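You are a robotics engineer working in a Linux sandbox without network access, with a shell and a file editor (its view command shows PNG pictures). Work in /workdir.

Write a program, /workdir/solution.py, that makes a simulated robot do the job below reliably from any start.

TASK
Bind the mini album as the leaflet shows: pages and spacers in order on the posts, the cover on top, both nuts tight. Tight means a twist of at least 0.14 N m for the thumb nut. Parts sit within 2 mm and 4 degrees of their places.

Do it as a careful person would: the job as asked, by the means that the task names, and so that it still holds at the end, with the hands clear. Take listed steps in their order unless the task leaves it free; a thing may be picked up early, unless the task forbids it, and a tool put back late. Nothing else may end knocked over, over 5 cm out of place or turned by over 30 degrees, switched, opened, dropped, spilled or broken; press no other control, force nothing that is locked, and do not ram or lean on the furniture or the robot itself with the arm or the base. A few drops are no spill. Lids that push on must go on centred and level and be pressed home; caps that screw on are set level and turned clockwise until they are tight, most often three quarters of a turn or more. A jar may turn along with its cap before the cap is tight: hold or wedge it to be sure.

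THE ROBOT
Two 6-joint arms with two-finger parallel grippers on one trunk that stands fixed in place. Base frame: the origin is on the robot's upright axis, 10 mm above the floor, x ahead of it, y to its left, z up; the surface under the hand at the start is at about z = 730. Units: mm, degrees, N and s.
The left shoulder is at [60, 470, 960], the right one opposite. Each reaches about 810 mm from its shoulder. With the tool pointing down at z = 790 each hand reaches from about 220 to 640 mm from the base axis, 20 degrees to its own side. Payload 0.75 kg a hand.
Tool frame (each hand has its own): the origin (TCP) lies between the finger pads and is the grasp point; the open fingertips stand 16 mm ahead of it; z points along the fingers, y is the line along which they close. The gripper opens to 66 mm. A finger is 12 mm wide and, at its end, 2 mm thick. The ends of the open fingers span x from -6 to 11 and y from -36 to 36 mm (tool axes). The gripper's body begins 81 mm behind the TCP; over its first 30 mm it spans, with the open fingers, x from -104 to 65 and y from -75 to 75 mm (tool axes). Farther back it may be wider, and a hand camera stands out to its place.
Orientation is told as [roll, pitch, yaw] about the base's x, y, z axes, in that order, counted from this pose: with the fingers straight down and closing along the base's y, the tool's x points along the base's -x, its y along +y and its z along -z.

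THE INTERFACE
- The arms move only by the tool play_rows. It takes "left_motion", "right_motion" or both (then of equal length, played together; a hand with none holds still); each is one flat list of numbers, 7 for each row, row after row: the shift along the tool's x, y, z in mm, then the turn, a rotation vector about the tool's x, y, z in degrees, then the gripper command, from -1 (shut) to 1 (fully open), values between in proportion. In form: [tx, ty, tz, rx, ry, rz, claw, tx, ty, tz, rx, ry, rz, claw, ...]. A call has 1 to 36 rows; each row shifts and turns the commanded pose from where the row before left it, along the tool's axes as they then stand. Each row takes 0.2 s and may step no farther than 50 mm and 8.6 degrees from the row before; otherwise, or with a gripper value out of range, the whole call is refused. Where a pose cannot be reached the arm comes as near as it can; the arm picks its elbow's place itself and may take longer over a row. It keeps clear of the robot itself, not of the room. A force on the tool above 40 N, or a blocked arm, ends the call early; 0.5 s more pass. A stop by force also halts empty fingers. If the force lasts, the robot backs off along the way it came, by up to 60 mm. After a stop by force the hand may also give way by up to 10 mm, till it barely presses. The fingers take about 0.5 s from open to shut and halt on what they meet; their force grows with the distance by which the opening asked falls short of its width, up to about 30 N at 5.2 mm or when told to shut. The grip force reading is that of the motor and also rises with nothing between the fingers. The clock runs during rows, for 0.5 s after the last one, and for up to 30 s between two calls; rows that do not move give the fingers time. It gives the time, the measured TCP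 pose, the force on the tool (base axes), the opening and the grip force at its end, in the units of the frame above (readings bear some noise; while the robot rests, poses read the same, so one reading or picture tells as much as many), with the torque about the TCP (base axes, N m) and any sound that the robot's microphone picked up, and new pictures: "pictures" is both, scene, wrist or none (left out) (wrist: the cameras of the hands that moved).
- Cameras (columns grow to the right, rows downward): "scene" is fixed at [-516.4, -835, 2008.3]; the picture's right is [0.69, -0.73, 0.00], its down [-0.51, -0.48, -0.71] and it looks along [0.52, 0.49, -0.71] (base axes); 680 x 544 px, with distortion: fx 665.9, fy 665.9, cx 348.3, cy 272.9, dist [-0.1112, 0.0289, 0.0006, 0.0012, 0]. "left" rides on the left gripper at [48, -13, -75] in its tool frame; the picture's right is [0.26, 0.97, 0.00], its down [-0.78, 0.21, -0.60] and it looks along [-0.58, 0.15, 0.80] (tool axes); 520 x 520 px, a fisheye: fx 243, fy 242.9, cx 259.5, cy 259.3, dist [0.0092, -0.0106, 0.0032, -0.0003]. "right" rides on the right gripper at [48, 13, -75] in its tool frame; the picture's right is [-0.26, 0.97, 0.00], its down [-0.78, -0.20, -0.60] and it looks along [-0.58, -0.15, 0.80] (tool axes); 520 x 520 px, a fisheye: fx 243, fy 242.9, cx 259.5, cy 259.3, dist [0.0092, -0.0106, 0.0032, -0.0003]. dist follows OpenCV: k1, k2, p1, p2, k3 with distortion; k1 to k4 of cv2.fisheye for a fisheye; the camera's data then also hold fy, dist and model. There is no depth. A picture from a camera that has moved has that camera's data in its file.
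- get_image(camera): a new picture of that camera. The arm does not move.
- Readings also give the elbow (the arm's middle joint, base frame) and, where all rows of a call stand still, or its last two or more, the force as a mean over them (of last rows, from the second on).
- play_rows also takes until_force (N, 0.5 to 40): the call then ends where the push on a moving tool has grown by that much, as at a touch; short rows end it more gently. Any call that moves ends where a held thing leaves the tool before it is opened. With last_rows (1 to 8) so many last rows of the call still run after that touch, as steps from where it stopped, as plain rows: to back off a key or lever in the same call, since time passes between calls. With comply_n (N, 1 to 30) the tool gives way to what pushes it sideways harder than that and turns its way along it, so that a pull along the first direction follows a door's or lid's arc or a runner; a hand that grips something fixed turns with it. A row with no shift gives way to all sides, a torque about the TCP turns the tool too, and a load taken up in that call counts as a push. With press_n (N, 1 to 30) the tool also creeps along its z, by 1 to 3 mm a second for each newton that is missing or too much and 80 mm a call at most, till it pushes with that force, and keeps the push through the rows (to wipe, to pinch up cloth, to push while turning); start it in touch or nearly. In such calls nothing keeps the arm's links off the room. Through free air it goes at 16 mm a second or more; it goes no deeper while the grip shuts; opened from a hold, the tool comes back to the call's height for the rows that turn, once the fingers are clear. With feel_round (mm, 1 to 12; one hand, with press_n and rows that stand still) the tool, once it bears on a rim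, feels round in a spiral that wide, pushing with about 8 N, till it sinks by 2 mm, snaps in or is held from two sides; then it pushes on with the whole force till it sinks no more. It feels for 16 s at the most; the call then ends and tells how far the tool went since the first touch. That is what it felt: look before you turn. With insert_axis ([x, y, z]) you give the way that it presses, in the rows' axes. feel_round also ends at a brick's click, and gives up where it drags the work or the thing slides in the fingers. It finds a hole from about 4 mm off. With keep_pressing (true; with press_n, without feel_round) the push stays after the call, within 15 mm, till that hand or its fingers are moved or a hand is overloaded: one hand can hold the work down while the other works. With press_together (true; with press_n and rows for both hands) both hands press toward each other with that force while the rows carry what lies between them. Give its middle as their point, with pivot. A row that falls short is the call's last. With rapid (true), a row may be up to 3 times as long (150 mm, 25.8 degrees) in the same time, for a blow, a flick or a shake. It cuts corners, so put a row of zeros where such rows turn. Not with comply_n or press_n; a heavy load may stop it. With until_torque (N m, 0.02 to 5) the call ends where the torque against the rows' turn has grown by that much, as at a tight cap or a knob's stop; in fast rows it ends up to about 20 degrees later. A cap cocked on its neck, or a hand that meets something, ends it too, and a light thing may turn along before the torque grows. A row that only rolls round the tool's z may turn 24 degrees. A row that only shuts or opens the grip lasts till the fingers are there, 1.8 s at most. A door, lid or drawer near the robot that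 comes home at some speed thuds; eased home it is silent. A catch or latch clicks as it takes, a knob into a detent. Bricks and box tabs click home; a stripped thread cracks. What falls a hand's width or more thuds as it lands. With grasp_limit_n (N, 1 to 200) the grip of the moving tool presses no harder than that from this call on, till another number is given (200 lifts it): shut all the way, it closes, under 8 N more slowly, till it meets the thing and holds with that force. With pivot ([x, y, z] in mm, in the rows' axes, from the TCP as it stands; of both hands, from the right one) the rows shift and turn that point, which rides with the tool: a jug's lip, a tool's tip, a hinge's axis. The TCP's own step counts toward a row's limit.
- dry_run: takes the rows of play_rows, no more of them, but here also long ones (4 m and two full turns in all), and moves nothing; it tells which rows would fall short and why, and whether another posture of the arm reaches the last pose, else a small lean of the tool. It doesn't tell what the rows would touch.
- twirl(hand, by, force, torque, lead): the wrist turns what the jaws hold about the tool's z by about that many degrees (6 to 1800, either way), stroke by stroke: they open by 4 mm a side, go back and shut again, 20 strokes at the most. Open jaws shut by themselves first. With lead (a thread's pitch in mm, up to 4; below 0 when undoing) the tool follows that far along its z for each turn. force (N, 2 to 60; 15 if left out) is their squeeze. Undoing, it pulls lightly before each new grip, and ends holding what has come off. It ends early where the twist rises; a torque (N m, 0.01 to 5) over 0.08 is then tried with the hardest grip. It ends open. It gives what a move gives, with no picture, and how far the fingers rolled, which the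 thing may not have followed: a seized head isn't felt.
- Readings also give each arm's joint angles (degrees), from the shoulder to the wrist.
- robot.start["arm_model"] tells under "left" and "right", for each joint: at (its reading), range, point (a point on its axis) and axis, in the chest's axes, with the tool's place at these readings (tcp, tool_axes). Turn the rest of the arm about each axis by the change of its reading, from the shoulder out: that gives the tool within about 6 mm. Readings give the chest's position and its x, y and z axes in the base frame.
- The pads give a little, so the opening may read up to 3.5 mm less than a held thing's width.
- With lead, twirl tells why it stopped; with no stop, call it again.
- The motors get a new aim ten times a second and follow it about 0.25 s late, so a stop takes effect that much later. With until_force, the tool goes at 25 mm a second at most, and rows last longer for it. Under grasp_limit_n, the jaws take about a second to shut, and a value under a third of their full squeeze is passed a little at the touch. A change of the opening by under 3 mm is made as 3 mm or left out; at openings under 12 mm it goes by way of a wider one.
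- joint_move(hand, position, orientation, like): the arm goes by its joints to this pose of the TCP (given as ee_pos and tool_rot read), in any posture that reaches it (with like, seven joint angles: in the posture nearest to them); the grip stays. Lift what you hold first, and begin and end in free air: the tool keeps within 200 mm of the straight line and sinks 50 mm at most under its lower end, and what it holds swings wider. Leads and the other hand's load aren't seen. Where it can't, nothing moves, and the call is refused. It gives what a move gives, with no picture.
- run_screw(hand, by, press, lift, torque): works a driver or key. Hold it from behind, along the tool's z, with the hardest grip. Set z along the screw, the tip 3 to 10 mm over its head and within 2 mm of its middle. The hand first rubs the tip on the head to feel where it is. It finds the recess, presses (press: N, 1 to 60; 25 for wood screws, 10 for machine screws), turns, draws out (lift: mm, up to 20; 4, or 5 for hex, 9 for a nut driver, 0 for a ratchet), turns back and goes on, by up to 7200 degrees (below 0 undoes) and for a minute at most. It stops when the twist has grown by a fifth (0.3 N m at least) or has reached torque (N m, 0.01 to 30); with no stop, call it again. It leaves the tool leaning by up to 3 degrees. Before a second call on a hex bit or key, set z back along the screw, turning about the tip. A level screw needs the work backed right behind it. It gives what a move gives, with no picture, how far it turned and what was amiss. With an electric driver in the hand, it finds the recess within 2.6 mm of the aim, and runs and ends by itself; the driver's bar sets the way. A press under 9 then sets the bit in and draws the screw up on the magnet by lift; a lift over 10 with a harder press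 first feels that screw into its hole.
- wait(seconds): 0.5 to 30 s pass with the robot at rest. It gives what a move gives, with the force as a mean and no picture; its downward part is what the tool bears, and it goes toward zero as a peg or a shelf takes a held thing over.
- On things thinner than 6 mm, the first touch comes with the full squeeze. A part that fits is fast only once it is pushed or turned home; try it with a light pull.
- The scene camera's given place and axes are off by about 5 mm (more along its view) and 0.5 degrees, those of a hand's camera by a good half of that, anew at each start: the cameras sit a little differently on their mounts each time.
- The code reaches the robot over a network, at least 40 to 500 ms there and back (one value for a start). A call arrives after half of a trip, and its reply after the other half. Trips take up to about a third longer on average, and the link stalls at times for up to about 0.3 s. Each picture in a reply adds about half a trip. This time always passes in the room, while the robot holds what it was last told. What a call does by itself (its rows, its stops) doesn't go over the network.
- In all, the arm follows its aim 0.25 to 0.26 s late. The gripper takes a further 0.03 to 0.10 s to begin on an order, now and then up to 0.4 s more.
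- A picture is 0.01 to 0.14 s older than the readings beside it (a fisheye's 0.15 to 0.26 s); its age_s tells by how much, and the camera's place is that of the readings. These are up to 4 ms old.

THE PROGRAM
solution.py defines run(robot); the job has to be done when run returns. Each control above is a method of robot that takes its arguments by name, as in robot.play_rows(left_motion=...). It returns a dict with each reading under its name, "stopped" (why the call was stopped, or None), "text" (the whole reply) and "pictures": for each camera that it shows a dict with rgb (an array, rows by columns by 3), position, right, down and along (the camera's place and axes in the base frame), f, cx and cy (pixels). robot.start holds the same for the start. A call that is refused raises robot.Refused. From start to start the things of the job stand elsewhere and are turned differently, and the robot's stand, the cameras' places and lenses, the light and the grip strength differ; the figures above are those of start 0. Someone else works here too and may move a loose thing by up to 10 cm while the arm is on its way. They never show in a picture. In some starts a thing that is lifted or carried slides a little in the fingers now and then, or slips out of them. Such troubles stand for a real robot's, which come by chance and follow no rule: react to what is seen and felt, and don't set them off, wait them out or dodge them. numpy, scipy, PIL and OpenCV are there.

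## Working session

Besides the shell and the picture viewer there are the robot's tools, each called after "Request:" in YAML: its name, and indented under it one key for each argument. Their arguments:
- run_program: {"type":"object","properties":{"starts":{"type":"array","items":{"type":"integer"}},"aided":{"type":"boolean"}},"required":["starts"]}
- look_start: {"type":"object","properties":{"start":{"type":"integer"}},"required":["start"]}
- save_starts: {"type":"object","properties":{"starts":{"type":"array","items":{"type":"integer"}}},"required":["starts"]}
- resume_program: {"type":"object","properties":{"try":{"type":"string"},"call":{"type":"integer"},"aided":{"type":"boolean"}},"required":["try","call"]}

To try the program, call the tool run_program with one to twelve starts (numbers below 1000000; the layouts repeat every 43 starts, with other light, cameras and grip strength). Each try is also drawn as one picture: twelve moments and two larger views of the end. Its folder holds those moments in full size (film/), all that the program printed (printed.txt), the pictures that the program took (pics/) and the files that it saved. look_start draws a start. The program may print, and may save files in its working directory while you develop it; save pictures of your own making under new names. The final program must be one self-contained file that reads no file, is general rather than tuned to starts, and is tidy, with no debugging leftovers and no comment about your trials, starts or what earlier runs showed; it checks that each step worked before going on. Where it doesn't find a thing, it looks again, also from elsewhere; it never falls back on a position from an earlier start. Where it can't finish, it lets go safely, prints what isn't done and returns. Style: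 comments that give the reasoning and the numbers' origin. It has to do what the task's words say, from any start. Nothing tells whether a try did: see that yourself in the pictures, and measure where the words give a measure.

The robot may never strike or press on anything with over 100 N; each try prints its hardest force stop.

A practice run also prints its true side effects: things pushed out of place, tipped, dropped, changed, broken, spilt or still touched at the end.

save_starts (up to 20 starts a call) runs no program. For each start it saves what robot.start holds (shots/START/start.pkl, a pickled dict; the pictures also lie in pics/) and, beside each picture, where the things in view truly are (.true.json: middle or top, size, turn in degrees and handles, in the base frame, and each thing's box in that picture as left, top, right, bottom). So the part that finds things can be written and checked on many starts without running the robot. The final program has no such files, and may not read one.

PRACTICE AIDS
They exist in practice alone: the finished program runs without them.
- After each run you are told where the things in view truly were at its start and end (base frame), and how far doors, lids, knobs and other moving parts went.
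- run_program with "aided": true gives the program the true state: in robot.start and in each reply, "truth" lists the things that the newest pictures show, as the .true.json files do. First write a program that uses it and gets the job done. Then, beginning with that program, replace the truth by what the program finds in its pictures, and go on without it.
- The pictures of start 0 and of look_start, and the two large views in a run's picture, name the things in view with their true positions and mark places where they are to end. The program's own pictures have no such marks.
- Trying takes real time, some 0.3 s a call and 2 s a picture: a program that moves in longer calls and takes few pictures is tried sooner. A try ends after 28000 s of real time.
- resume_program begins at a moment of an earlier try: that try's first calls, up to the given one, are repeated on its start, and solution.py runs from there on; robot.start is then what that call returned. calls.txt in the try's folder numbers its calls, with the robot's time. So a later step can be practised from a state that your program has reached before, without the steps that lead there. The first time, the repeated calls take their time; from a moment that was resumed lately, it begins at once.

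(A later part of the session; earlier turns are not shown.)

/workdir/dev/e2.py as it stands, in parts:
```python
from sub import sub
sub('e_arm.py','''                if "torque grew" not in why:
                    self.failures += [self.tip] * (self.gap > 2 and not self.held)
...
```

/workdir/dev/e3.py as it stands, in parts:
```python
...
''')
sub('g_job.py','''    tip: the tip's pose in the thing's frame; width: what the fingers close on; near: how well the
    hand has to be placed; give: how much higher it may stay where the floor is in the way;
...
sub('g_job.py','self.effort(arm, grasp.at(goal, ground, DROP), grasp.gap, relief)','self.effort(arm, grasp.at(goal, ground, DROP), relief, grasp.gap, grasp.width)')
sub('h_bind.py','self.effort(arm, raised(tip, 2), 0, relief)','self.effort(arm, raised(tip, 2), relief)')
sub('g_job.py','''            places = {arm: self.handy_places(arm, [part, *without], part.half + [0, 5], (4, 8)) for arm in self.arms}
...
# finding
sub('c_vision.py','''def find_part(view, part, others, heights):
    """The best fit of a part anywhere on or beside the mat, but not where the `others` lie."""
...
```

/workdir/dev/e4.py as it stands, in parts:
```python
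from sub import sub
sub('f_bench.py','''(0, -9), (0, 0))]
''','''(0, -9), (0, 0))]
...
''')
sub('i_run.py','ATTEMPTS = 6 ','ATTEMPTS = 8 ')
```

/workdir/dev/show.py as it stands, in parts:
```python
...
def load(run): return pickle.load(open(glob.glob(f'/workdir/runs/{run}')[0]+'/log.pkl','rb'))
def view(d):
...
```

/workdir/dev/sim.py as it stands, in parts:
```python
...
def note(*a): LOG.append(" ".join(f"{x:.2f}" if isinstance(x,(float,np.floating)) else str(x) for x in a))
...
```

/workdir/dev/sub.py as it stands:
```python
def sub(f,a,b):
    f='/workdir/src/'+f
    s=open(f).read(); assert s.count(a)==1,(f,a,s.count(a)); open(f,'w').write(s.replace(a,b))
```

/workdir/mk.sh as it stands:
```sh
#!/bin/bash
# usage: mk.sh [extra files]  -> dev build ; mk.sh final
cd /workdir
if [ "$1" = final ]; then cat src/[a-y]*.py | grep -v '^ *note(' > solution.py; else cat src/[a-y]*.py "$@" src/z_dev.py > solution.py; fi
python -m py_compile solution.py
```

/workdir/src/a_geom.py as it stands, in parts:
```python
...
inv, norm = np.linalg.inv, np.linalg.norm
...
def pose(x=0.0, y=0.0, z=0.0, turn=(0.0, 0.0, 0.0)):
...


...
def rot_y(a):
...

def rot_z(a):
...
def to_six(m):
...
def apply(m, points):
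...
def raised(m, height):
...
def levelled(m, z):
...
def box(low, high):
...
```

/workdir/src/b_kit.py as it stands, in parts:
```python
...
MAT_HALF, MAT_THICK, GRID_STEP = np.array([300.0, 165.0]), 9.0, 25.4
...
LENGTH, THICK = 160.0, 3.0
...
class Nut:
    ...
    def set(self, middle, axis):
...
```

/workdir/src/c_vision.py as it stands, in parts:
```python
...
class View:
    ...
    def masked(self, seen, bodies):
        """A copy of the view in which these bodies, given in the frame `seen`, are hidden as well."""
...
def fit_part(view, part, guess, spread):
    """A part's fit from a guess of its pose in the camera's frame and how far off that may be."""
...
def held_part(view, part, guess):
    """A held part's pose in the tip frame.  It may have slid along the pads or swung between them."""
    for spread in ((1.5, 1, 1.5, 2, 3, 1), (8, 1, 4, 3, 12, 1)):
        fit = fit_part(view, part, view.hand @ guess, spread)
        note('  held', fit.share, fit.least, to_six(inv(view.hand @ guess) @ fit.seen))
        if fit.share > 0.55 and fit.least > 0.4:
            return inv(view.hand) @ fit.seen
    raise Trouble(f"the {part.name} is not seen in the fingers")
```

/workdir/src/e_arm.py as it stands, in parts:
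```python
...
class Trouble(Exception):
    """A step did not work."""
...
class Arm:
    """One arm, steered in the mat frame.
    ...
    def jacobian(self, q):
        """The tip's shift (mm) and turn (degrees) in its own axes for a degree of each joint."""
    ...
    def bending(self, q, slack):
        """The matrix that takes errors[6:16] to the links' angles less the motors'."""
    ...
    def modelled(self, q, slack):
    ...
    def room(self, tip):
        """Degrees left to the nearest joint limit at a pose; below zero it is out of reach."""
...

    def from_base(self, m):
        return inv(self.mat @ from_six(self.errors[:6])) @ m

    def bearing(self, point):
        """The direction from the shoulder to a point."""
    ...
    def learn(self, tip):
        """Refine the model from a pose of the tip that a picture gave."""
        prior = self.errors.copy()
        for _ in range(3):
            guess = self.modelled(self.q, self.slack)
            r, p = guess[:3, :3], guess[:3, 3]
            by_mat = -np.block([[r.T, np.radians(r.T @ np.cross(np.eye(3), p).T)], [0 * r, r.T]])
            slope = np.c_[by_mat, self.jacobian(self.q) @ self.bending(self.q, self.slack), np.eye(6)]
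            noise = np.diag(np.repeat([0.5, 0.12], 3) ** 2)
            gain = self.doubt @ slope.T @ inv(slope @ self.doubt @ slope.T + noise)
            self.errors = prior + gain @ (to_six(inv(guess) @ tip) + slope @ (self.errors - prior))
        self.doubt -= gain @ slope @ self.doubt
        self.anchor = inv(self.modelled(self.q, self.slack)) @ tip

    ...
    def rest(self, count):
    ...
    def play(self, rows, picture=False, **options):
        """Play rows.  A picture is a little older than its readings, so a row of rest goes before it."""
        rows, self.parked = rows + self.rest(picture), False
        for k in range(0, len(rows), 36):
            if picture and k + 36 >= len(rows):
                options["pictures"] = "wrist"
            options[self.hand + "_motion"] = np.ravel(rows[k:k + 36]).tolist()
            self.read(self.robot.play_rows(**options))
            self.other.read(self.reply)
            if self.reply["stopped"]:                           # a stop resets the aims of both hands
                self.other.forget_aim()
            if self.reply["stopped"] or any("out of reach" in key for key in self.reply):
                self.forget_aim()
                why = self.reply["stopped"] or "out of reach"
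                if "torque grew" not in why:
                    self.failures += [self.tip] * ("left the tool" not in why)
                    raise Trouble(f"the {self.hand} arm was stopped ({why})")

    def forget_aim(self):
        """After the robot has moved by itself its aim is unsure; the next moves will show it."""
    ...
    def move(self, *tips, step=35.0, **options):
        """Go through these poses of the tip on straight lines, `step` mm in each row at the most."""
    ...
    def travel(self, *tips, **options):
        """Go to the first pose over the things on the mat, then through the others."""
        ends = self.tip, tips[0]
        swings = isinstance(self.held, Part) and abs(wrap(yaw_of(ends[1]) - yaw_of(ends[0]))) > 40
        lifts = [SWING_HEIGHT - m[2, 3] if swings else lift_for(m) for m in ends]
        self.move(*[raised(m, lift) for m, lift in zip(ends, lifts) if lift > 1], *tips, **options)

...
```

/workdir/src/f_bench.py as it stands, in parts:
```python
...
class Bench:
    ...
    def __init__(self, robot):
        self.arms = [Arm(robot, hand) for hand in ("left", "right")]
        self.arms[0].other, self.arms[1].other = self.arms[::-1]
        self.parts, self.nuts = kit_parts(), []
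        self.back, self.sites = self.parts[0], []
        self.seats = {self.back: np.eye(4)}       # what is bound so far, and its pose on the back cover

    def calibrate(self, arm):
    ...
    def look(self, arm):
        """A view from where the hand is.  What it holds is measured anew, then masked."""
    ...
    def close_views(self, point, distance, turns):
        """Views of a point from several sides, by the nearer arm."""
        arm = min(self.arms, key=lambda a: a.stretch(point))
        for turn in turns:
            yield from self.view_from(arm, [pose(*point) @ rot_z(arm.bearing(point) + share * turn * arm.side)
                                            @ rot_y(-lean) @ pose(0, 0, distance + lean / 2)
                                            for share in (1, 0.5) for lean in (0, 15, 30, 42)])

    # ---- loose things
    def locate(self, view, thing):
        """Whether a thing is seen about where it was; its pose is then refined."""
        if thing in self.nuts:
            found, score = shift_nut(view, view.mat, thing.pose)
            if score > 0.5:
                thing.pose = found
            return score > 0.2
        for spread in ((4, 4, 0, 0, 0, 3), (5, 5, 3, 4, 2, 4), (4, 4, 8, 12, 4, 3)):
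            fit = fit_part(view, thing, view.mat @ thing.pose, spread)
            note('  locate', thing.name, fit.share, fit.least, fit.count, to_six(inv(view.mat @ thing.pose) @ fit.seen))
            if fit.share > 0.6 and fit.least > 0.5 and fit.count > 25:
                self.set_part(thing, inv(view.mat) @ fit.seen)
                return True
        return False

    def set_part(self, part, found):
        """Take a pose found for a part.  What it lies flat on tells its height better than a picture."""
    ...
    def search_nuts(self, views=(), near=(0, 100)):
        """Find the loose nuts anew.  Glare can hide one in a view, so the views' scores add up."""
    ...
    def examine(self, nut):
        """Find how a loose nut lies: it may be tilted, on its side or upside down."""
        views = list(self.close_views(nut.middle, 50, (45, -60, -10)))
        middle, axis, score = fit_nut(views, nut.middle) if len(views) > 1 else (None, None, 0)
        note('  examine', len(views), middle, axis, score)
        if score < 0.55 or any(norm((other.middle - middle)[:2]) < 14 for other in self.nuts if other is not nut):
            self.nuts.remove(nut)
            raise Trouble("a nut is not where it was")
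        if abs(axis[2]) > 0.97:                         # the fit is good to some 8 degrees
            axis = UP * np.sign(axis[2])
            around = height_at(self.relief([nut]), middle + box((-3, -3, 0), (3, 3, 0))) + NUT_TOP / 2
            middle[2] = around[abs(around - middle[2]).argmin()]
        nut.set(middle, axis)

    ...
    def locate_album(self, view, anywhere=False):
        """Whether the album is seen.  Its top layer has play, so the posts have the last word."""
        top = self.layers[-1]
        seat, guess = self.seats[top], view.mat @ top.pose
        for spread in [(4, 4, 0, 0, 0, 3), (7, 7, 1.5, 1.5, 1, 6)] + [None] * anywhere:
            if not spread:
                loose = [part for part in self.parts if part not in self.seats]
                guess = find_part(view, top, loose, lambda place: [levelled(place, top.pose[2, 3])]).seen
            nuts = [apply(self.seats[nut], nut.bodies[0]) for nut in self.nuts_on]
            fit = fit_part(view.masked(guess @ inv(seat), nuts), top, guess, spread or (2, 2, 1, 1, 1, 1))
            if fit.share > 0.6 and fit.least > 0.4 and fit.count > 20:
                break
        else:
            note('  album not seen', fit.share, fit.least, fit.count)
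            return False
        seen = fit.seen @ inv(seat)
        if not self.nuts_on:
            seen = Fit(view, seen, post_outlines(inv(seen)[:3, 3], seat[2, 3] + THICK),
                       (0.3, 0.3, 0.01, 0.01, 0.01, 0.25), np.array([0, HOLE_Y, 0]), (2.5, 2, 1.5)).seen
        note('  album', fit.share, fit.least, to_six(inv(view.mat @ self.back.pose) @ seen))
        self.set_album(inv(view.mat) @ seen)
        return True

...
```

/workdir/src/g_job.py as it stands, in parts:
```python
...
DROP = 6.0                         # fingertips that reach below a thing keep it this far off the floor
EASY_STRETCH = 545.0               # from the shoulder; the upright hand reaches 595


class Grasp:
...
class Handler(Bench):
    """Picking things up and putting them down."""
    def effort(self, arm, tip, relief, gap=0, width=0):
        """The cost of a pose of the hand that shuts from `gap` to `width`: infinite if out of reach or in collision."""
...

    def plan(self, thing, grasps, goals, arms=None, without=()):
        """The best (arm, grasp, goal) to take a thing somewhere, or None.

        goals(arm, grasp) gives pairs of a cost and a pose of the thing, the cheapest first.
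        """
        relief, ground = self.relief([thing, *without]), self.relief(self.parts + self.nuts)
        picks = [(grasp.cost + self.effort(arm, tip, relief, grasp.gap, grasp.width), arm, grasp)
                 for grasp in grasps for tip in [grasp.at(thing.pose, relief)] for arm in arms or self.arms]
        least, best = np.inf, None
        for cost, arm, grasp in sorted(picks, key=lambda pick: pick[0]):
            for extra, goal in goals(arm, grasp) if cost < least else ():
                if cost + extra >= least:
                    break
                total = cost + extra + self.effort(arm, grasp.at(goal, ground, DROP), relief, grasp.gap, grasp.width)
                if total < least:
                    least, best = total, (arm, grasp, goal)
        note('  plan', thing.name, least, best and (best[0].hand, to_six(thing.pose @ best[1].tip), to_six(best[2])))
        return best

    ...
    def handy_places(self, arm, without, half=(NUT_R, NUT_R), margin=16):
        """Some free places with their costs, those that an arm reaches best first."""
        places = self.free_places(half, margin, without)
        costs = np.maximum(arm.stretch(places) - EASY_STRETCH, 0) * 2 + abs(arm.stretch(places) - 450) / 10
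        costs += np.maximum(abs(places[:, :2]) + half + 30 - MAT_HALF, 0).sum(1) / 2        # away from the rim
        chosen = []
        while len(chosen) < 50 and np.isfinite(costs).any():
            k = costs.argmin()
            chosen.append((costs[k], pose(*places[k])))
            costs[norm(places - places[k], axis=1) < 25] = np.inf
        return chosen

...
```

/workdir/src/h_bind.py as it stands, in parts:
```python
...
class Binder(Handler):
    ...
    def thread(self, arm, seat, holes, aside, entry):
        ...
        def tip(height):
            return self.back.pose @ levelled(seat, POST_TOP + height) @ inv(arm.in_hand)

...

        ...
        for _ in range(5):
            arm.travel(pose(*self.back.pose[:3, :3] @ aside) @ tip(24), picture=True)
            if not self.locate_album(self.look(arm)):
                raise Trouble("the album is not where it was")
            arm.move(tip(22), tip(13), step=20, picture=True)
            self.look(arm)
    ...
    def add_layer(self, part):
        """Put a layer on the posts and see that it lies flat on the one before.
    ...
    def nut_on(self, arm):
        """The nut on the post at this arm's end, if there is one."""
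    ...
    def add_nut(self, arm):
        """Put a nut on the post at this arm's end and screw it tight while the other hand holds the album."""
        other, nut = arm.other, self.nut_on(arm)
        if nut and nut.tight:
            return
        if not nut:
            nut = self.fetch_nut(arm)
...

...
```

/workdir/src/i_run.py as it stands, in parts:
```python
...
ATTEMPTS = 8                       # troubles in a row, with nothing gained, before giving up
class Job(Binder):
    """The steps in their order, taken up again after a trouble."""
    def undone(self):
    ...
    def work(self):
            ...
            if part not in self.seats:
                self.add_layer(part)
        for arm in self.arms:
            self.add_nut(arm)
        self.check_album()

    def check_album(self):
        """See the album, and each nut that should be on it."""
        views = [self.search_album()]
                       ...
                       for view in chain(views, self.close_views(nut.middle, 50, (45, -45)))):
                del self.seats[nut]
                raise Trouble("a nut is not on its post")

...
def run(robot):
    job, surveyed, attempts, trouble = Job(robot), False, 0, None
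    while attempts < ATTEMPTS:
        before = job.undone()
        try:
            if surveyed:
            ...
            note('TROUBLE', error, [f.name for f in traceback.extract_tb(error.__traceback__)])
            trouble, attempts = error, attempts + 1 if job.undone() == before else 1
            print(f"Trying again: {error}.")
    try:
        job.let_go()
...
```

View /workdir/dev/a.png

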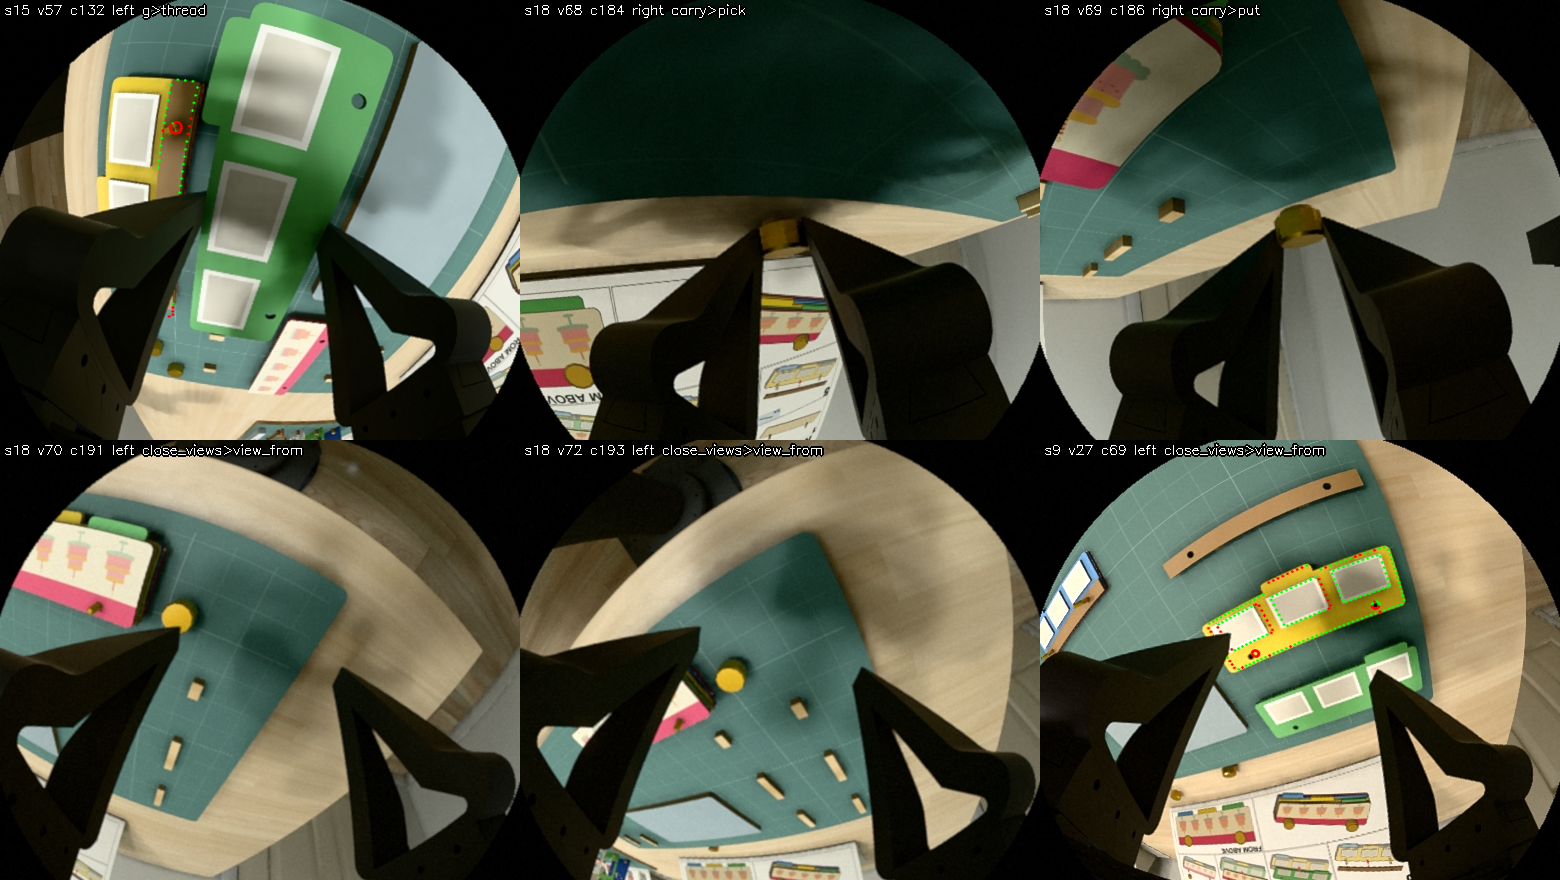

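```bash
cd /workdir/dev; cat > k1.py <<'EOF'
from show import *
def learn(self,tip,gate):
    prior=self.errors.copy();out=0
    for k in range(3):
        guess=self.modelled(self.q,self.slack);r,p=guess[:3,:3],guess[:3,3]
        by_mat=-np.block([[r.T,np.radians(r.T@np.cross(np.eye(3),p).T)],[0*r,r.T]])
        slope=np.c_[by_mat,self.jacobian(self.q)@self.bending(self.q,self.slack),np.eye(6)]
        noise=np.diag(np.repeat([0.5,0.12],3)**2);e=to_six(inv(guess)@tip)
        if k==0:
            out=e@inv(slope@self.doubt@slope.T+noise)@e
            if out>gate:
                for a in (self,self.other): a.doubt[[0,1,5],[0,1,5]]+=[64,64,1]
        gain=self.doubt@slope.T@inv(slope@self.doubt@slope.T+noise)
        self.errors=prior+gain@(e+slope@(self.errors-prior))
    self.doubt-=gain@slope@self.doubt;self.anchor=inv(self.modelled(self.q,self.slack))@tip
    return out
for run in sorted(glob.glob('/workdir/runs/04[1]*')+glob.glob('/workdir/runs/039*')):
    L=load(run.split('/')[-1]);res=[]
    for gate in (1e9,40):
        class R: start=dict(L['calls'][0][2],pictures={})
        A={h:Arm(R,h) for h in ('left','right')};A['left'].other,A['right'].other=A['right'],A['left'];M=[];E=[];seen=set()
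        for i,d in enumerate(L['views']):
            if d['mat'] is None or d['placed'] is False: continue
            a=A[d['hand']];a.q=d['q'];tip=inv(d['mat'])@d['cam']
            if a not in seen: seen.add(a);m=a.tip@inv(tip);a.mat=levelled(m,m[2,3])
            else: E.append(norm(a.tip[:3,3]-tip[:3,3]))
            M.append((learn(a,tip,gate),i))
        res.append(f"med {np.median([m for m,_ in M]):.1f} top {[(int(m),i) for m,i in sorted(M)[::-1][:4]]} err {np.mean(E):.2f}")
    print(run[-11:],' | '.join(res))
EOF
python k1.py
```

```text
/039_start0 med 0.8 top [(3, 13), (2, 15), (2, 19), (2, 2)] err 0.60 | med 0.8 top [(3, 13), (2, 15), (2, 19), (2, 2)] err 0.60
039_start11 med 1.2 top [(41, 90), (23, 87), (23, 91), (20, 112)] err 0.49 | med 1.3 top [(41, 90), (23, 87), (17, 88), (16, 112)] err 0.50
039_start22 med 2.2 top [(8, 10), (7, 21), (5, 2), (5, 12)] err 0.93 | med 2.2 top [(8, 10), (7, 21), (5, 2), (5, 12)] err 0.93
/039_start5 med 1.8 top [(38, 104), (36, 108), (30, 110), (26, 105)] err 0.51 | med 1.8 top [(38, 104), (36, 108), (30, 110), (26, 105)] err 0.51
/041_start0 med 1.3 top [(82, 70), (77, 77), (46, 72), (44, 73)] err 0.54 | med 1.0 top [(82, 70), (47, 82), (15, 20), (12, 77)] err 0.56
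041_start15 med 1.0 top [(118, 120), (76, 126), (63, 121), (51, 122)] err 0.52 | med 1.0 top [(118, 120), (47, 128), (25, 103), (18, 60)] err 0.52
041_start18 med 1.6 top [(24, 90), (21, 92), (20, 89), (20, 114)] err 0.62 | med 1.6 top [(24, 90), (21, 92), (20, 89), (20, 114)] err 0.62
041_start20 med 1.0 top [(42, 88), (23, 94), (10, 69), (9, 70)] err 0.48 | med 1.1 top [(42, 88), (13, 96), (11, 89), (10, 69)] err 0.48
041_start22 med 6.4 top [(211, 4), (143, 7), (89, 31), (75, 11)] err 1.49 | med 1.0 top [(211, 4), (15, 8), (11, 9), (9, 27)] err 0.94
/041_start9 med 2.6 top [(39, 106), (38, 110), (37, 78), (26, 111)] err 0.62 | med 2.6 top [(39, 106), (38, 110), (37, 78), (26, 111)] err 0.62
```

```bash
cd /workdir/dev && cat > e5.py <<'EOF'
from sub import sub
sub('e_arm.py','''        prior = self.errors.copy()
        for _ in range(3):
''','''        prior, noise = self.errors.copy(), np.diag(np.repeat([0.5, 0.12], 3) ** 2)
        for first in (True, False, False):
''')
sub('e_arm.py','''            noise = np.diag(np.repeat([0.5, 0.12], 3) ** 2)
            gain = self.doubt @ slope.T @ inv(slope @ self.doubt @ slope.T + noise)
            self.errors = prior + gain @ (to_six(inv(guess) @ tip) + slope @ (self.errors - prior))
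''','''            miss = to_six(inv(guess) @ tip)
            if first and miss @ inv(slope @ self.doubt @ slope.T + noise) @ miss > 7 ** 2:
                for arm in (self, self.other):                  # the mat is light: a fingertip has dragged it
                    arm.doubt[[0, 1, 5], [0, 1, 5]] += np.square([8, 8, 1])
            gain = self.doubt @ slope.T @ inv(slope @ self.doubt @ slope.T + noise)
            self.errors = prior + gain @ (miss + slope @ (self.errors - prior))
''')
sub('e_arm.py','''    def from_base(self, m):''','''    def drawn_in(self, tip):
        """A pose on the way, moved toward the shoulder if it is too far out."""
        out = rot_z(self.bearing(tip[:3, 3]))[:3, 0]
        return next((m for pull in range(0, 90, 10) for m in [pose(*-pull * out) @ tip] if self.room(m) > -1), tip)

    def from_base(self, m):''')
sub('e_arm.py','''        self.move(*[raised(m, lift) for m, lift''','''        self.move(*[self.drawn_in(raised(m, lift)) for m, lift''')
sub('h_bind.py','''            arm.travel(pose(*self.back.pose[:3, :3] @ aside) @ tip(24), picture=True)
            if not self.locate_album(self.look(arm)):
                raise Trouble("the album is not where it was")
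''','''            for height in (24, 50):
                arm.travel(arm.drawn_in(pose(*self.back.pose[:3, :3] @ aside) @ tip(height)), picture=True)
                if self.locate_album(self.look(arm)):
                    break
            else:
                raise Trouble("the album is not where it was")
''')
sub('f_bench.py','''            nuts = [apply(self.seats[nut], nut.bodies[0]) for nut in self.nuts_on]
            fit = fit_part(view.masked(guess @ inv(seat), nuts), top, guess, spread or (2, 2, 1, 1, 1, 1))
''','''            fit = fit_part(view.masked(guess, hidden), top, guess, spread or (2, 2, 1, 1, 1, 1))
''')
sub('f_bench.py','''        seat, guess = self.seats[top], view.mat @ top.pose
''','''        seat, guess = self.seats[top], view.mat @ top.pose
        hidden = [apply(inv(seat) @ self.seats[nut], nut.bodies[0]) for nut in self.nuts_on]
        if top is not self.back:                                # the posts fill its holes
            hidden += [hole + box((-4.5, -4.5, THICK), (4.5, 4.5, THICK)) for hole in top.holes]
''')
sub('f_bench.py','''                                            @ rot_y(-lean) @ pose(0, 0, distance + lean / 2)
                                            for share in (1, 0.5) for lean in (0, 15, 30, 42)])
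''','''                                            @ rot_y(-lean) @ pose(0, 0, distance + more + lean / 2)
                                            for more in (0, 20, 40, 70) for share in (1, 0.5)
                                            for lean in (0, 15, 30, 42, -15)])
''')
sub('c_vision.py','''    for spread in ((1.5, 1, 1.5, 2, 3, 1), (8''','''    if inv(view.hand @ guess)[2, 3] < 50:                        # a hand that leans far back sees it edge-on
        return guess
    for spread in ((1.5, 1, 1.5, 2, 3, 1), (8''')
sub('f_bench.py','''        for spread in ((4, 4, 0, 0, 0, 3), (5, 5, 3, 4, 2, 4), (4, 4, 8, 12, 4, 3)):
            fit = fit_part(view, thing, view.mat @ thing.pose, spread)
            note('  locate', thing.name, fit.share, fit.least, fit.count, to_six(inv(view.mat @ thing.pose) @ fit.seen))
            if fit.share > 0.6 and fit.least > 0.5 and fit.count > 25:
                self.set_part(thing, inv(view.mat) @ fit.seen)
                return True
        return False
''','''        guess, bar, seen = view.mat @ thing.pose, 0.6, False
        for spread in ((4, 4, 0, 0, 0, 3), (5, 5, 3, 4, 2, 4), (4, 4, 8, 12, 4, 3)):
            fit = fit_part(view, thing, guess, spread)
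            note('  locate', thing.name, fit.share, fit.least, fit.count, to_six(inv(guess) @ fit.seen))
            if fit.share > bar and fit.least > 0.5 and fit.count > 25:
                self.set_part(thing, inv(view.mat) @ fit.seen)
                guess, bar, seen = fit.seen, fit.share + 0.05, True
                if fit.share > 0.82:
                    break
        return seen
''')
sub('f_bench.py','''            self.nuts.remove(nut)
            raise Trouble("a nut is not where it was")''','''            self.search_nuts(views, nut.middle)
            raise Trouble("a nut is not where it was")''')
# variety
sub('f_bench.py','''        self.back, self.sites = self.parts[0], []
''','''        self.back, self.sites = self.parts[0], []
        self.setbacks = 0                         # troubles in a row with nothing gained
''')
sub('g_job.py','''        picks = [(grasp.cost + self.effort(arm, tip, relief, grasp.gap, grasp.width), arm, grasp)
''','''        picks = [(grasp.cost + self.whim() + self.effort(arm, tip, relief, grasp.gap, grasp.width), arm, grasp)
''')
sub('g_job.py','''    def plan(self, thing''','''    def whim(self, count=None):
        """Chance costs that grow with the setbacks, so that what keeps failing is tried another way."""
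        return CHANCE.uniform(0, 15 * max(0, self.setbacks - 1), count)

    def plan(self, thing''')
sub('g_job.py','''the upright hand reaches 595
''','''the upright hand reaches 595
CHANCE = np.random.default_rng(0)
''')
sub('g_job.py','''        costs += np.maximum(abs(places[:, :2]) + half + 30 - MAT_HALF, 0).sum(1) / 2        # away from the rim
''','''        costs += np.maximum(abs(places[:, :2]) + half + 60 - MAT_HALF, 0).sum(1) / 3        # away from the rim
        costs += self.whim(len(costs))
''')
sub('i_run.py','''    job, surveyed, attempts, trouble = Job(robot), False, 0, None
    while attempts < ATTEMPTS:''','''    job, surveyed, trouble = Job(robot), False, None
    while job.setbacks < ATTEMPTS:''')
sub('i_run.py','''            trouble, attempts = error, attempts + 1 if job.undone() == before else 1
''','''            trouble, job.setbacks = error, job.setbacks + 1
''')
sub('i_run.py','''        before = job.undone()
''','')
sub('i_run.py','''                self.add_layer(part)
        for arm in self.arms:
            self.add_nut(arm)
''','''                self.add_layer(part)
                self.setbacks = 0
        for arm in self.arms:
            if not (self.nut_on(arm) and self.nut_on(arm).tight):
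                self.add_nut(arm)
                self.setbacks = 0
''')
sub('h_bind.py','''        if nut and nut.tight:
            return
''','')
EOF
python e5.py; cd ..; ./mk.sh; cd dev; python sim.py 0 9 18 22 25 12| grep -v 'examine 2' | cut -c1-220
```

```text
 0 ok bac:r0 blu:r0 fir:r4 yel:l0 sec:l0 gre:l0 fro:r0 thu:r12 ->0 thu:l0 thu:r0 c241 p87 3s
      right examine>close_views>view_from>travel>move hand -4 [  86.5 -108.9   58.8] held 99 other 364
 9 ok bac:r8 blu:r0 fir:r0 yel:l0 sec:l0 gre:l0 fro:r0 thu:r32 ->5 thu:l0 thu:r20 ->0 thu:r0 c257 p94 4s
      right examine>close_views>view_from>travel>move hand -18 [138.4 190.4  61.7] held 99 other 409
18 ok bac:r8 blu:r0 fir:r0 yel:l8 sec:l0 gre:l30T gre:r0 fro:r0 thu:r45 ->5 thu:l25 ->0 thu:l0 thu:r18 ->0 thu:r0 c281 p106 11s
      right shift>carry>pick>pick>move hand -46 [-62.5 206.7  -7.1] held 99 other 471
22 ok bac:r0 blu:r30T blu:r0 fir:r0 yel:l0 sec:l0 gre:l0 fro:r4 thu:l4 ->10 thu:l0 thu:r0 c251 p92 3s
25 ok thu:l0 ->0 thu:l0 ->0 bac:l0 blu:l30 blu:l0 fir:r0 yel:l0 sec:l0 gre:l0 fro:r0 thu:l0 thu:l15 ->0 thu:r0 c283 p106 9s
12 ok bac:l0 blu:r16 fir:r0 yel:l0 sec:l0 gre:l0 fro:r0 thu:l20 ->0 thu:l0 thu:r45 ->0 thu:r0 c257 p94 3s
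```

```bash
cd /workdir/dev && cat > e6.py <<'EOF'
from sub import sub
sub('i_run.py','''                del self.seats[nut]
''','''                nut.tight = False
                del self.seats[nut]
''')
sub('i_run.py','''    while job.setbacks < ATTEMPTS:''','''    for _ in range(5 * ATTEMPTS):''')
sub('i_run.py','''            print(f"Trying again: {error}.")
''','''            if job.setbacks == ATTEMPTS:
                break
            print(f"Trying again: {error}.")
''')
sub('e_arm.py','''                why = self.reply["stopped"] or "out of reach"
''','''                why = (self.reply["stopped"] or "out of reach").split(";")[0]
''')
EOF
python e6.py
cat > drop.py <<'EOF'


# ======== DEV: forced drops
_DR = dict(at=None, n=0, rnd=None)
_close0, _play0 = Handler.close, Arm.play
def _close(self, arm, thing, width, **o):
    _close0(self, arm, thing, width, **o)
    if _DR['rnd'] is None: _DR['rnd'] = np.random.default_rng(int(abs(sum(arm.robot.start['left_ee_pos'])) * 10) + SEED)
    r = _DR['rnd']
    _DR['at'] = arm.reply['time'] + r.uniform(2, 10) if thing not in self.nuts_on and _DR['n'] < 6 and r.random() < 0.5 else None
def _play(self, rows, picture=False, **o):
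    if self.held and _DR['at'] and self.claw == -1 and len(rows):
        k = max(0, int((_DR['at'] - self.reply['time'] - 0.5) / 0.2))
        if k < len(rows):
            _DR['at'] = None; _DR['n'] += 1
            wide = (self.gap + 7) / 33 - 1
            rows = list(rows[:k]) + [[*r[:6], wide] for r in (list(rows[k:]) + self.rest(3))[:3]] + self.rest(4)
            _play0(self, rows)
            note('DROP', self.held.name, to_six(self.tip @ self.in_hand))
            self.forget_aim()
            raise Trouble('drop')
    _play0(self, rows, picture, **o)
Handler.close, Arm.play = _close, _play
SEED = 0
EOF
cd ..; ./mk.sh
```

```text
(no output)
```

Request:
run_program:
  starts: [0,22,14,17,25,4]

```text
start 0: the program ran to its end; ended at 770 s after 309 calls; force stops 0; side effects: none; picture: runs/042_start0/film.png
truly, at the start (base frame, mm): album back cover middle [405.0, -59.0, 763.0], turned -96.0 degrees; album page middle [428.0, -268.0, 750.0], turned -96.0 degrees; spacer strip middle [308.0, 158.0, 749.0], turned -96.0 degrees; album page middle [384.0, 149.0, 750.0], turned -96.0 degrees; spacer strip middle [263.0, -250.0, 749.0], turned -96.0 degrees; album page middle [474.0, 139.0, 749.0], turned -96.0 degrees; album front cover middle [342.0, -259.0, 749.0], turned -96.0 degrees; thumb nut middle [225.0, -124.0, 746.0], turned 36.0 degrees; thumb nut middle [516.0, -92.0, 739.0], turned 86.0 degrees; album project board middle [345.0, -53.0, 739.0], turned -96.0 degrees; scalloped mount middle [453.0, -653.0, 789.0], turned -96.0 degrees; tree layer middle [405.0, -648.0, 789.0], turned -96.0 degrees; grass layer middle [504.0, -659.0, 789.0], turned -96.0 degrees; album leaflet middle [698.0, -164.0, 863.0], turned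 -97.0 degrees; sky layer middle [548.0, -664.0, 789.0], turned -96.0 degrees; battery light bar middle [359.0, -643.0, 747.0], turned -96.0 degrees
truly, at the end (base frame, mm): album back cover middle [292.0, -27.0, 755.0], turned -99.0 degrees; album page middle [288.0, -25.0, 745.0], turned -99.0 degrees; spacer strip middle [309.0, -30.0, 753.0], turned -99.0 degrees; album page middle [288.0, -26.0, 752.0], turned -99.0 degrees; spacer strip middle [309.0, -30.0, 747.0], turned -99.0 degrees; album page middle [288.0, -26.0, 756.0], turned -99.0 degrees; album front cover middle [291.0, -27.0, 759.0], turned -99.0 degrees; thumb nut middle [300.0, -84.0, 767.0], turned -59.0 degrees; thumb nut middle [318.0, 25.0, 767.0], turned -75.0 degrees; tree layer middle [405.0, -648.0, 789.0], turned -96.0 degrees; scalloped mount middle [453.0, -653.0, 789.0], turned -96.0 degrees; battery light bar middle [359.0, -643.0, 747.0], turned -96.0 degrees; grass layer middle [504.0, -659.0, 789.0], turned -96.0 degrees; sky layer middle [548.0, -664.0, 789.0], turned -96.0 degrees; album project board middle [345.0, -53.0, 739.0], turned -96.0 degrees; album leaflet middle [698.0, -164.0, 863.0], turned -97.0 degrees
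Trying again: the left arm was stopped (stopped in row 8 (left hand): the held thing left the tool).
Trying again: a nut is not where it was.
The album is bound and both nuts are tight.

start 22: the program ran to its end; ended at 707 s after 338 calls; force stops 2, the hardest at 41 N; side effects: none; picture: runs/042_start22/film.png
truly, at the start (base frame, mm): album back cover middle [376.0, -122.0, 759.0], turned -65.0 degrees; album page middle [671.0, -148.0, 755.0], turned -60.0 degrees; spacer strip middle [320.0, 122.0, 754.0], turned -60.0 degrees; album page middle [386.0, 160.0, 755.0], turned -60.0 degrees; spacer strip middle [527.0, -232.0, 754.0], turned -60.0 degrees; album page middle [464.0, 206.0, 754.0], turned -60.0 degrees; album front cover middle [596.0, -192.0, 754.0], turned -60.0 degrees; thumb nut middle [522.0, -116.0, 751.0], turned 122.0 degrees; thumb nut middle [528.0, 234.0, 744.0], turned -109.0 degrees; album project board middle [476.0, -25.0, 744.0], turned -60.0 degrees
truly, at the end (base frame, mm): album back cover middle [349.0, 91.0, 768.0], turned -72.0 degrees; album page middle [343.0, 89.0, 760.0], turned -72.0 degrees; album page middle [345.0, 90.0, 766.0], turned -72.0 degrees; album page middle [347.0, 90.0, 770.0], turned -72.0 degrees; album front cover middle [351.0, 92.0, 772.0], turned -72.0 degrees; thumb nut middle [522.0, -116.0, 751.0], turned 122.0 degrees; thumb nut middle [354.0, 150.0, 775.0], turned 160.0 degrees
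Trying again: the album is not where it was.
Trying again: the nut is not on its post.
Trying again: a nut is not on its post.
Trying again: the album slid from under the hand that holds it.
Trying again: a nut is not on its post.
Trying again: the left arm was stopped (stopped in row 2 (left hand): the force on the tool passed its limit at 40 N (the readings are from after the stop)).
Trying again: the album is not where it was.
Not done: 2 of the 2 nuts not tight; the left arm was stopped (stopped in row 2 (left hand): the force on the tool passed its limit at 41 N (the readings are from after the stop)).

start 14: the program ran to its end; ended at 647 s after 335 calls; force stops 0; side effects: none; picture: runs/042_start14/film.png
truly, at the start (base frame, mm): album back cover middle [509.0, 50.0, 779.0], turned -93.0 degrees; album page middle [544.0, -157.0, 767.0], turned -93.0 degrees; spacer strip middle [401.0, 261.0, 765.0], turned -93.0 degrees; album page middle [477.0, 257.0, 767.0], turned -93.0 degrees; spacer strip middle [378.0, -148.0, 765.0], turned -93.0 degrees; album page middle [567.0, 252.0, 765.0], turned -93.0 degrees; album front cover middle [458.0, -152.0, 765.0], turned -93.0 degrees; thumb nut middle [655.0, 52.0, 753.0], turned 110.0 degrees; thumb nut middle [319.0, 225.0, 762.0], turned -143.0 degrees; album project board middle [449.0, 53.0, 755.0], turned -93.0 degrees
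truly, at the end (base frame, mm): album back cover middle [319.0, -6.0, 771.0], turned -94.0 degrees; album page middle [315.0, -5.0, 762.0], turned -94.0 degrees; spacer strip middle [337.0, -7.0, 769.0], turned -94.0 degrees; album page middle [316.0, -5.0, 768.0], turned -94.0 degrees; spacer strip middle [337.0, -7.0, 763.0], turned -94.0 degrees; album page middle [316.0, -5.0, 772.0], turned -94.0 degrees; album front cover middle [319.0, -5.0, 775.0], turned -94.0 degrees; thumb nut middle [333.0, -62.0, 783.0], turned 106.0 degrees; thumb nut middle [340.0, 48.0, 783.0], turned 145.0 degrees; battery light bar middle [495.0, -535.0, 764.0], turned -93.0 degrees; tree layer middle [542.0, -538.0, 806.0], turned -93.0 degrees; scalloped mount middle [590.0, -540.0, 806.0], turned -93.0 degrees; grass layer middle [641.0, -543.0, 806.0], turned -93.0 degrees; sky layer middle [686.0, -546.0, 806.0], turned -93.0 degrees; album project board middle [449.0, 53.0, 755.0], turned -93.0 degrees; light box case middle [555.0, -744.0, 809.0], turned -93.0 degrees
The album is bound and both nuts are tight.

start 17: the program ran to its end; ended at 712 s after 332 calls; force stops 0; side effects: none; picture: runs/042_start17/film.png
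truly, at the start (base frame, mm): album back cover middle [398.0, 97.0, 771.0], turned 68.0 degrees; album page middle [548.0, -343.0, 767.0], turned -101.0 degrees; spacer strip middle [460.0, 91.0, 766.0], turned -101.0 degrees; album page middle [535.0, 77.0, 767.0], turned -101.0 degrees; spacer strip middle [384.0, -312.0, 766.0], turned -101.0 degrees; album page middle [624.0, 60.0, 766.0], turned -101.0 degrees; album front cover middle [463.0, -327.0, 766.0], turned -101.0 degrees; thumb nut middle [608.0, -328.0, 763.0], turned 54.0 degrees; thumb nut middle [334.0, -253.0, 763.0], turned 100.0 degrees; album project board middle [481.0, -122.0, 756.0], turned -101.0 degrees
truly, at the end (base frame, mm): album back cover middle [368.0, -12.0, 771.0], turned -91.0 degrees; album page middle [364.0, -11.0, 762.0], turned -91.0 degrees; spacer strip middle [385.0, -11.0, 770.0], turned -91.0 degrees; album page middle [364.0, -11.0, 768.0], turned -91.0 degrees; spacer strip middle [386.0, -11.0, 764.0], turned -91.0 degrees; album page middle [364.0, -12.0, 773.0], turned -90.0 degrees; album front cover middle [368.0, -11.0, 776.0], turned -91.0 degrees; thumb nut middle [386.0, 43.0, 784.0], turned 52.0 degrees; thumb nut middle [385.0, -67.0, 784.0], turned 165.0 degrees; album project board middle [481.0, -121.0, 756.0], turned -101.0 degrees; battery light bar middle [460.0, -712.0, 764.0], turned -99.0 degrees; tree layer middle [506.0, -719.0, 806.0], turned -99.0 degrees; scalloped mount middle [554.0, -727.0, 806.0], turned -99.0 degrees
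Trying again: the left arm was stopped (stopped in row 24 (left hand): the held thing left the tool).
Trying again: the left arm was stopped (stopped in row 8 (left hand): the held thing left the tool).
Trying again: the green page is not where it was.
The album is bound and both nuts are tight.

start 25: the program ran to its end; ended at 735 s after 350 calls; force stops 0; side effects: none; picture: runs/042_start25/film.png
truly, at the start (base frame, mm): album back cover middle [478.0, 155.0, 781.0], turned -81.0 degrees; album page middle [556.0, -40.0, 769.0], turned -81.0 degrees; spacer strip middle [327.0, 339.0, 767.0], turned -81.0 degrees; album page middle [403.0, 351.0, 769.0], turned -81.0 degrees; spacer strip middle [392.0, -66.0, 767.0], turned -81.0 degrees; album page middle [492.0, 365.0, 767.0], turned -81.0 degrees; album front cover middle [471.0, -54.0, 767.0], turned -81.0 degrees; thumb nut middle [343.0, 50.0, 764.0], turned 52.0 degrees; thumb nut middle [311.0, 98.0, 764.0], turned -113.0 degrees; album project board middle [419.0, 146.0, 757.0], turned -81.0 degrees
truly, at the end (base frame, mm): album back cover middle [315.0, -12.0, 773.0], turned -81.0 degrees; album page middle [311.0, -13.0, 763.0], turned -81.0 degrees; spacer strip middle [332.0, -9.0, 771.0], turned -81.0 degrees; album page middle [311.0, -12.0, 770.0], turned -81.0 degrees; spacer strip middle [333.0, -9.0, 765.0], turned -81.0 degrees; album page middle [311.0, -13.0, 774.0], turned -81.0 degrees; album front cover middle [315.0, -12.0, 777.0], turned -81.0 degrees; thumb nut middle [324.0, 45.0, 785.0], turned -103.0 degrees; battery light bar middle [565.0, -422.0, 765.0], turned -79.0 degrees; tree layer middle [611.0, -413.0, 807.0], turned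 -79.0 degrees; album project board middle [419.0, 146.0, 757.0], turned -81.0 degrees; scalloped mount middle [658.0, -404.0, 808.0], turned -79.0 degrees; grass layer middle [708.0, -395.0, 808.0], turned -79.0 degrees; light box case middle [673.0, -610.0, 810.0], turned -79.0 degrees; sky layer middle [753.0, -387.0, 807.0], turned -79.0 degrees
Trying again: the left arm was stopped (stopped in row 7 (left hand): the held thing left the tool).
Trying again: a nut is not where it was.
The album is bound and both nuts are tight.

start 4: the program ran to its end; ended at 723 s after 342 calls; force stops 0; side effects: none; picture: runs/042_start4/film.png
truly, at the start (base frame, mm): album back cover middle [488.0, 20.0, 764.0], turned -76.0 degrees; album page middle [585.0, -167.0, 752.0], turned -76.0 degrees; spacer strip middle [321.0, 188.0, 750.0], turned -76.0 degrees; album page middle [395.0, 207.0, 752.0], turned -76.0 degrees; spacer strip middle [423.0, -209.0, 750.0], turned -76.0 degrees; album page middle [482.0, 230.0, 750.0], turned -76.0 degrees; album front cover middle [501.0, -189.0, 750.0], turned -76.0 degrees; thumb nut middle [316.0, -126.0, 747.0], turned -164.0 degrees; thumb nut middle [339.0, -160.0, 747.0], turned 20.0 degrees; album project board middle [430.0, 5.0, 740.0], turned -76.0 degrees
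truly, at the end (base frame, mm): album back cover middle [299.0, -5.0, 756.0], turned -80.0 degrees; album page middle [295.0, -5.0, 747.0], turned -80.0 degrees; spacer strip middle [316.0, -2.0, 754.0], turned -80.0 degrees; album page middle [295.0, -6.0, 753.0], turned -80.0 degrees; spacer strip middle [316.0, -2.0, 748.0], turned -80.0 degrees; album page middle [295.0, -5.0, 757.0], turned -80.0 degrees; album front cover middle [298.0, -6.0, 760.0], turned -80.0 degrees; thumb nut middle [307.0, 52.0, 768.0], turned -146.0 degrees; battery light bar middle [653.0, -542.0, 749.0], turned -76.0 degrees; tree layer middle [698.0, -530.0, 791.0], turned -76.0 degrees
Trying again: the right arm was stopped (stopped in row 8 (right hand): the held thing left the tool).
Trying again: the thumb nut is not where it was.
Trying again: a nut is not where it was.
The album is bound and both nuts are tight.
```

```bash
cd /workdir; grep -n TROUBLE runs/042_start22/notes.txt | cut -c1-170; n=$(grep -n TROUBLE runs/042_start22/notes.txt | head -1 | cut -d: -f1); sed -n "$((n-4)),$((n+3))p" runs/042_start22/notes.txt | cut -c1-170; n=$(grep -n TROUBLE runs/042_start22/notes.txt | sed -n 2p | cut -d: -f1); echo; sed -n "$((n-28)),$((n+22))p" runs/042_start22/notes.txt | cut -c1-170
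```

```text
199:[c176 v74] TROUBLE the album is not where it was ['run', 'work', 'g', 'add_nut', 'g', 'thread']
236:[c226 v93] TROUBLE the nut is not on its post ['run', 'work', 'g', 'add_nut', 'g', 'screw', 'regrasp']
241:[c232 v96] TROUBLE a nut is not on its post ['run', 'recover', 'check_album']
284:[c275 v111] TROUBLE the album slid from under the hand that holds it ['run', 'work', 'g', 'add_nut', 'g', 'screw', 'regrasp']
290:[c282 v115] TROUBLE a nut is not on its post ['run', 'recover', 'check_album']
301:[c295 v123] TROUBLE the left arm was stopped (stopped in row 2 (left hand): the force on the tool passed its limit at 40 N (the readings are from after the stop)) ['r
336:[c316 v132] TROUBLE the album is not where it was ['run', 'work', 'g', 'add_nut', 'g', 'thread']
363:[c333 v140] TROUBLE the left arm was stopped (stopped in row 2 (left hand): the force on the tool passed its limit at 41 N (the readings are from after the stop)) ['r
[c175 v73]   nut 1.05 [-2.14 -0.01  4.01] [ 0.63 -0.01 -0.  ]
[c175 v73]   album not seen 0.60 0.36 52.62
[c176 v74]   nut 1.05 [-2.09 -0.09  4.01] [ 0.05 -0.09 -0.  ]
[c176 v74]   album not seen 0.40 0.38 32.92
[c176 v74] TROUBLE the album is not where it was ['run', 'work', 'g', 'add_nut', 'g', 'thread']
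[c182 v75]   album 0.92 0.88 [-57.67  88.47  -0.95 -13.88  -2.98   5.98]
[c182 v75] # add_nut
[c186 v78]   examine 3 [-201.55  -28.28   31.26] [0.01 0.34 0.94] 1.16

[c192 v82]   nut 1.30 [-2.56 -0.07  1.64] [-0.17 -0.07  0.  ]
[c198 v85]   examine 3 [-205.17   11.94    6.74] [ 0.08 -0.01  1.  ] 1.45
[c198 v85]   plan thumb nut 0.20 ('left', array([-204.21,   12.23,    3.  ,    0.  ,    0.  ,   16.87]), array([-205.17,   11.94,    0.  ,    0.  ,    0.  ,   36.87]))
[c199 v86]   nut 1.41 [-204.7    11.65    7.  ] [ 0.47 -0.29  0.  ]
[c200 v87]   nut 1.35 [-204.76   12.14    7.  ] [-0.07  0.49  0.  ]
[c204 v87]   at [-0.39  0.2  -0.47 -0.15  0.15  0.19]
[c205 v88]   nut 1.16 [-0.41  0.19  4.72] [-0.04  0.19  0.  ]
[c206 v88] # thread
[c207 v89]   nut 1.07 [-0.55  0.17  4.72] [-0.14  0.17  0.  ]
[c207 v89]   album 0.76 0.64 [ 9.52 -4.49  6.06 -8.46  0.31  2.1 ]
[c208 v90]   nut 1.00 [-0.61  0.39  4.72] [-0.06  0.39 -0.  ]
[c209 v90]   hover [-0.93  0.34  1.57  0.21  0.28  0.08]
[c210 v90]    down 4 -1.50 4.36
[c211 v90]    down 3 -1.50 4.65
[c212 v90]    down 2 -1.50 1.79
[c213 v90]    down 2 -3.50 1.66
[c214 v90]    down 2 -5.34 1.58
[c215 v90]    down 1 -5.34 1.51
[c216 v90]    down 0 -5.34 -2.13
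[c217 v91]   nut 0.92 [-1.25  0.3   4.72] [-0.63  0.3  -0.  ]
[c217 v91]  peck [-5.62] [ 5.97 -3.84 -5.62 -0.57 -1.26  0.29]
[c218 v91] steady 43.02 [-76.34 -34.93  27.3   65.76 -11.38 147.7 ]
[c223 v92]   pressed [ 6.22 -5.46  0.19 -1.22 -1.26  0.48] [4.8, 4.1, 12.8]
[c223 v92] # screw
[c224 v92]    !! play_rows stopped in row 6 (left hand): the torque grew by the amount asked; the commanded pose is now the measured one {'stopped in row 6 (left hand)': 
[c224 v92]  stroke 91.48 25.81 -0.02 18.70
[c226 v93]   album 0.95 0.93 [-11.72   3.3    6.18  -0.59   4.76  -0.7 ]
[c226 v93]   nut 0.79 [-192.99  -40.21   32.81] [13.98 -8.2  -0.  ]
[c226 v93] TROUBLE the nut is not on its post ['run', 'work', 'g', 'add_nut', 'g', 'screw', 'regrasp']
[c230 v94]   album 0.91 0.80 [ -0.01   0.56   6.28 -11.4   -0.48  -0.51]
[c230 v94]   nut 1.18 [-197.6   -33.8    32.81] [ 9.41 -2.82 -0.  ]
[c231 v95]   nut 1.02 [-197.44  -35.03   32.81] [ 0.16 -1.23 -0.  ]
[c232 v96]   nut 0.85 [-197.94  -33.71   32.81] [-0.5   1.32  0.  ]
[c232 v96] TROUBLE a nut is not on its post ['run', 'recover', 'check_album']
[c233 v97]   album 0.84 0.56 [-0.2   1.14  6.03 -8.8  -0.66  0.38]
[c233 v97] # add_nut
[c236 v100]   examine 3 [-197.08  -35.34   29.79] [-0.    0.23  0.97] 1.03
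[c236 v100]   plan thumb nut 18.04 ('left', array([-197.2 ,  -34.35,   24.  ,    0.  ,    0.  ,   96.87]), array([-197.08,  -35.34,   21.  ,    0.  ,    0.  ,   36.87]))
[c237 v101]   nut 1.25 [-197.8   -34.59   28.  ] [-0.72  0.76  0.  ]
[c238 v102]   nut 1.37 [-198.02  -34.18   28.  ] [-0.21  0.41  0.  ]
[c241 v102]   at [ 0.94 -0.73  1.41 -0.49  0.07  0.11]
[c242 v103]   nut 1.21 [-1.24  0.54  2.6 ] [0.82 0.54 0.  ]
[c243 v103] # thread
[c244 v104]   nut 1.20 [-1.23  0.67  2.6 ] [0.01 0.67 0.  ]
[c244 v104]   album 0.66 0.53 [-3.75  3.99  0.02 -0.   -0.03  0.2 ]
[c245 v105]   nut 1.21 [-1.26  0.7   2.6 ] [-0.03  0.7   0.  ]
[c246 v105]   hover [-0.59 -1.15  2.19 -0.42  0.11  0.04]
[c247 v105]    down 4 -1.11 1.43
[c248 v105]    down 4 -3.11 -2.23
[c249 v106]   nut 1.20 [-1.1   0.74  2.6 ] [ 0.16  0.74 -0.  ]
[c249 v106]  peck [-3.79] [-0.59  2.58 -3.79  0.32 -0.01  0.04]
```

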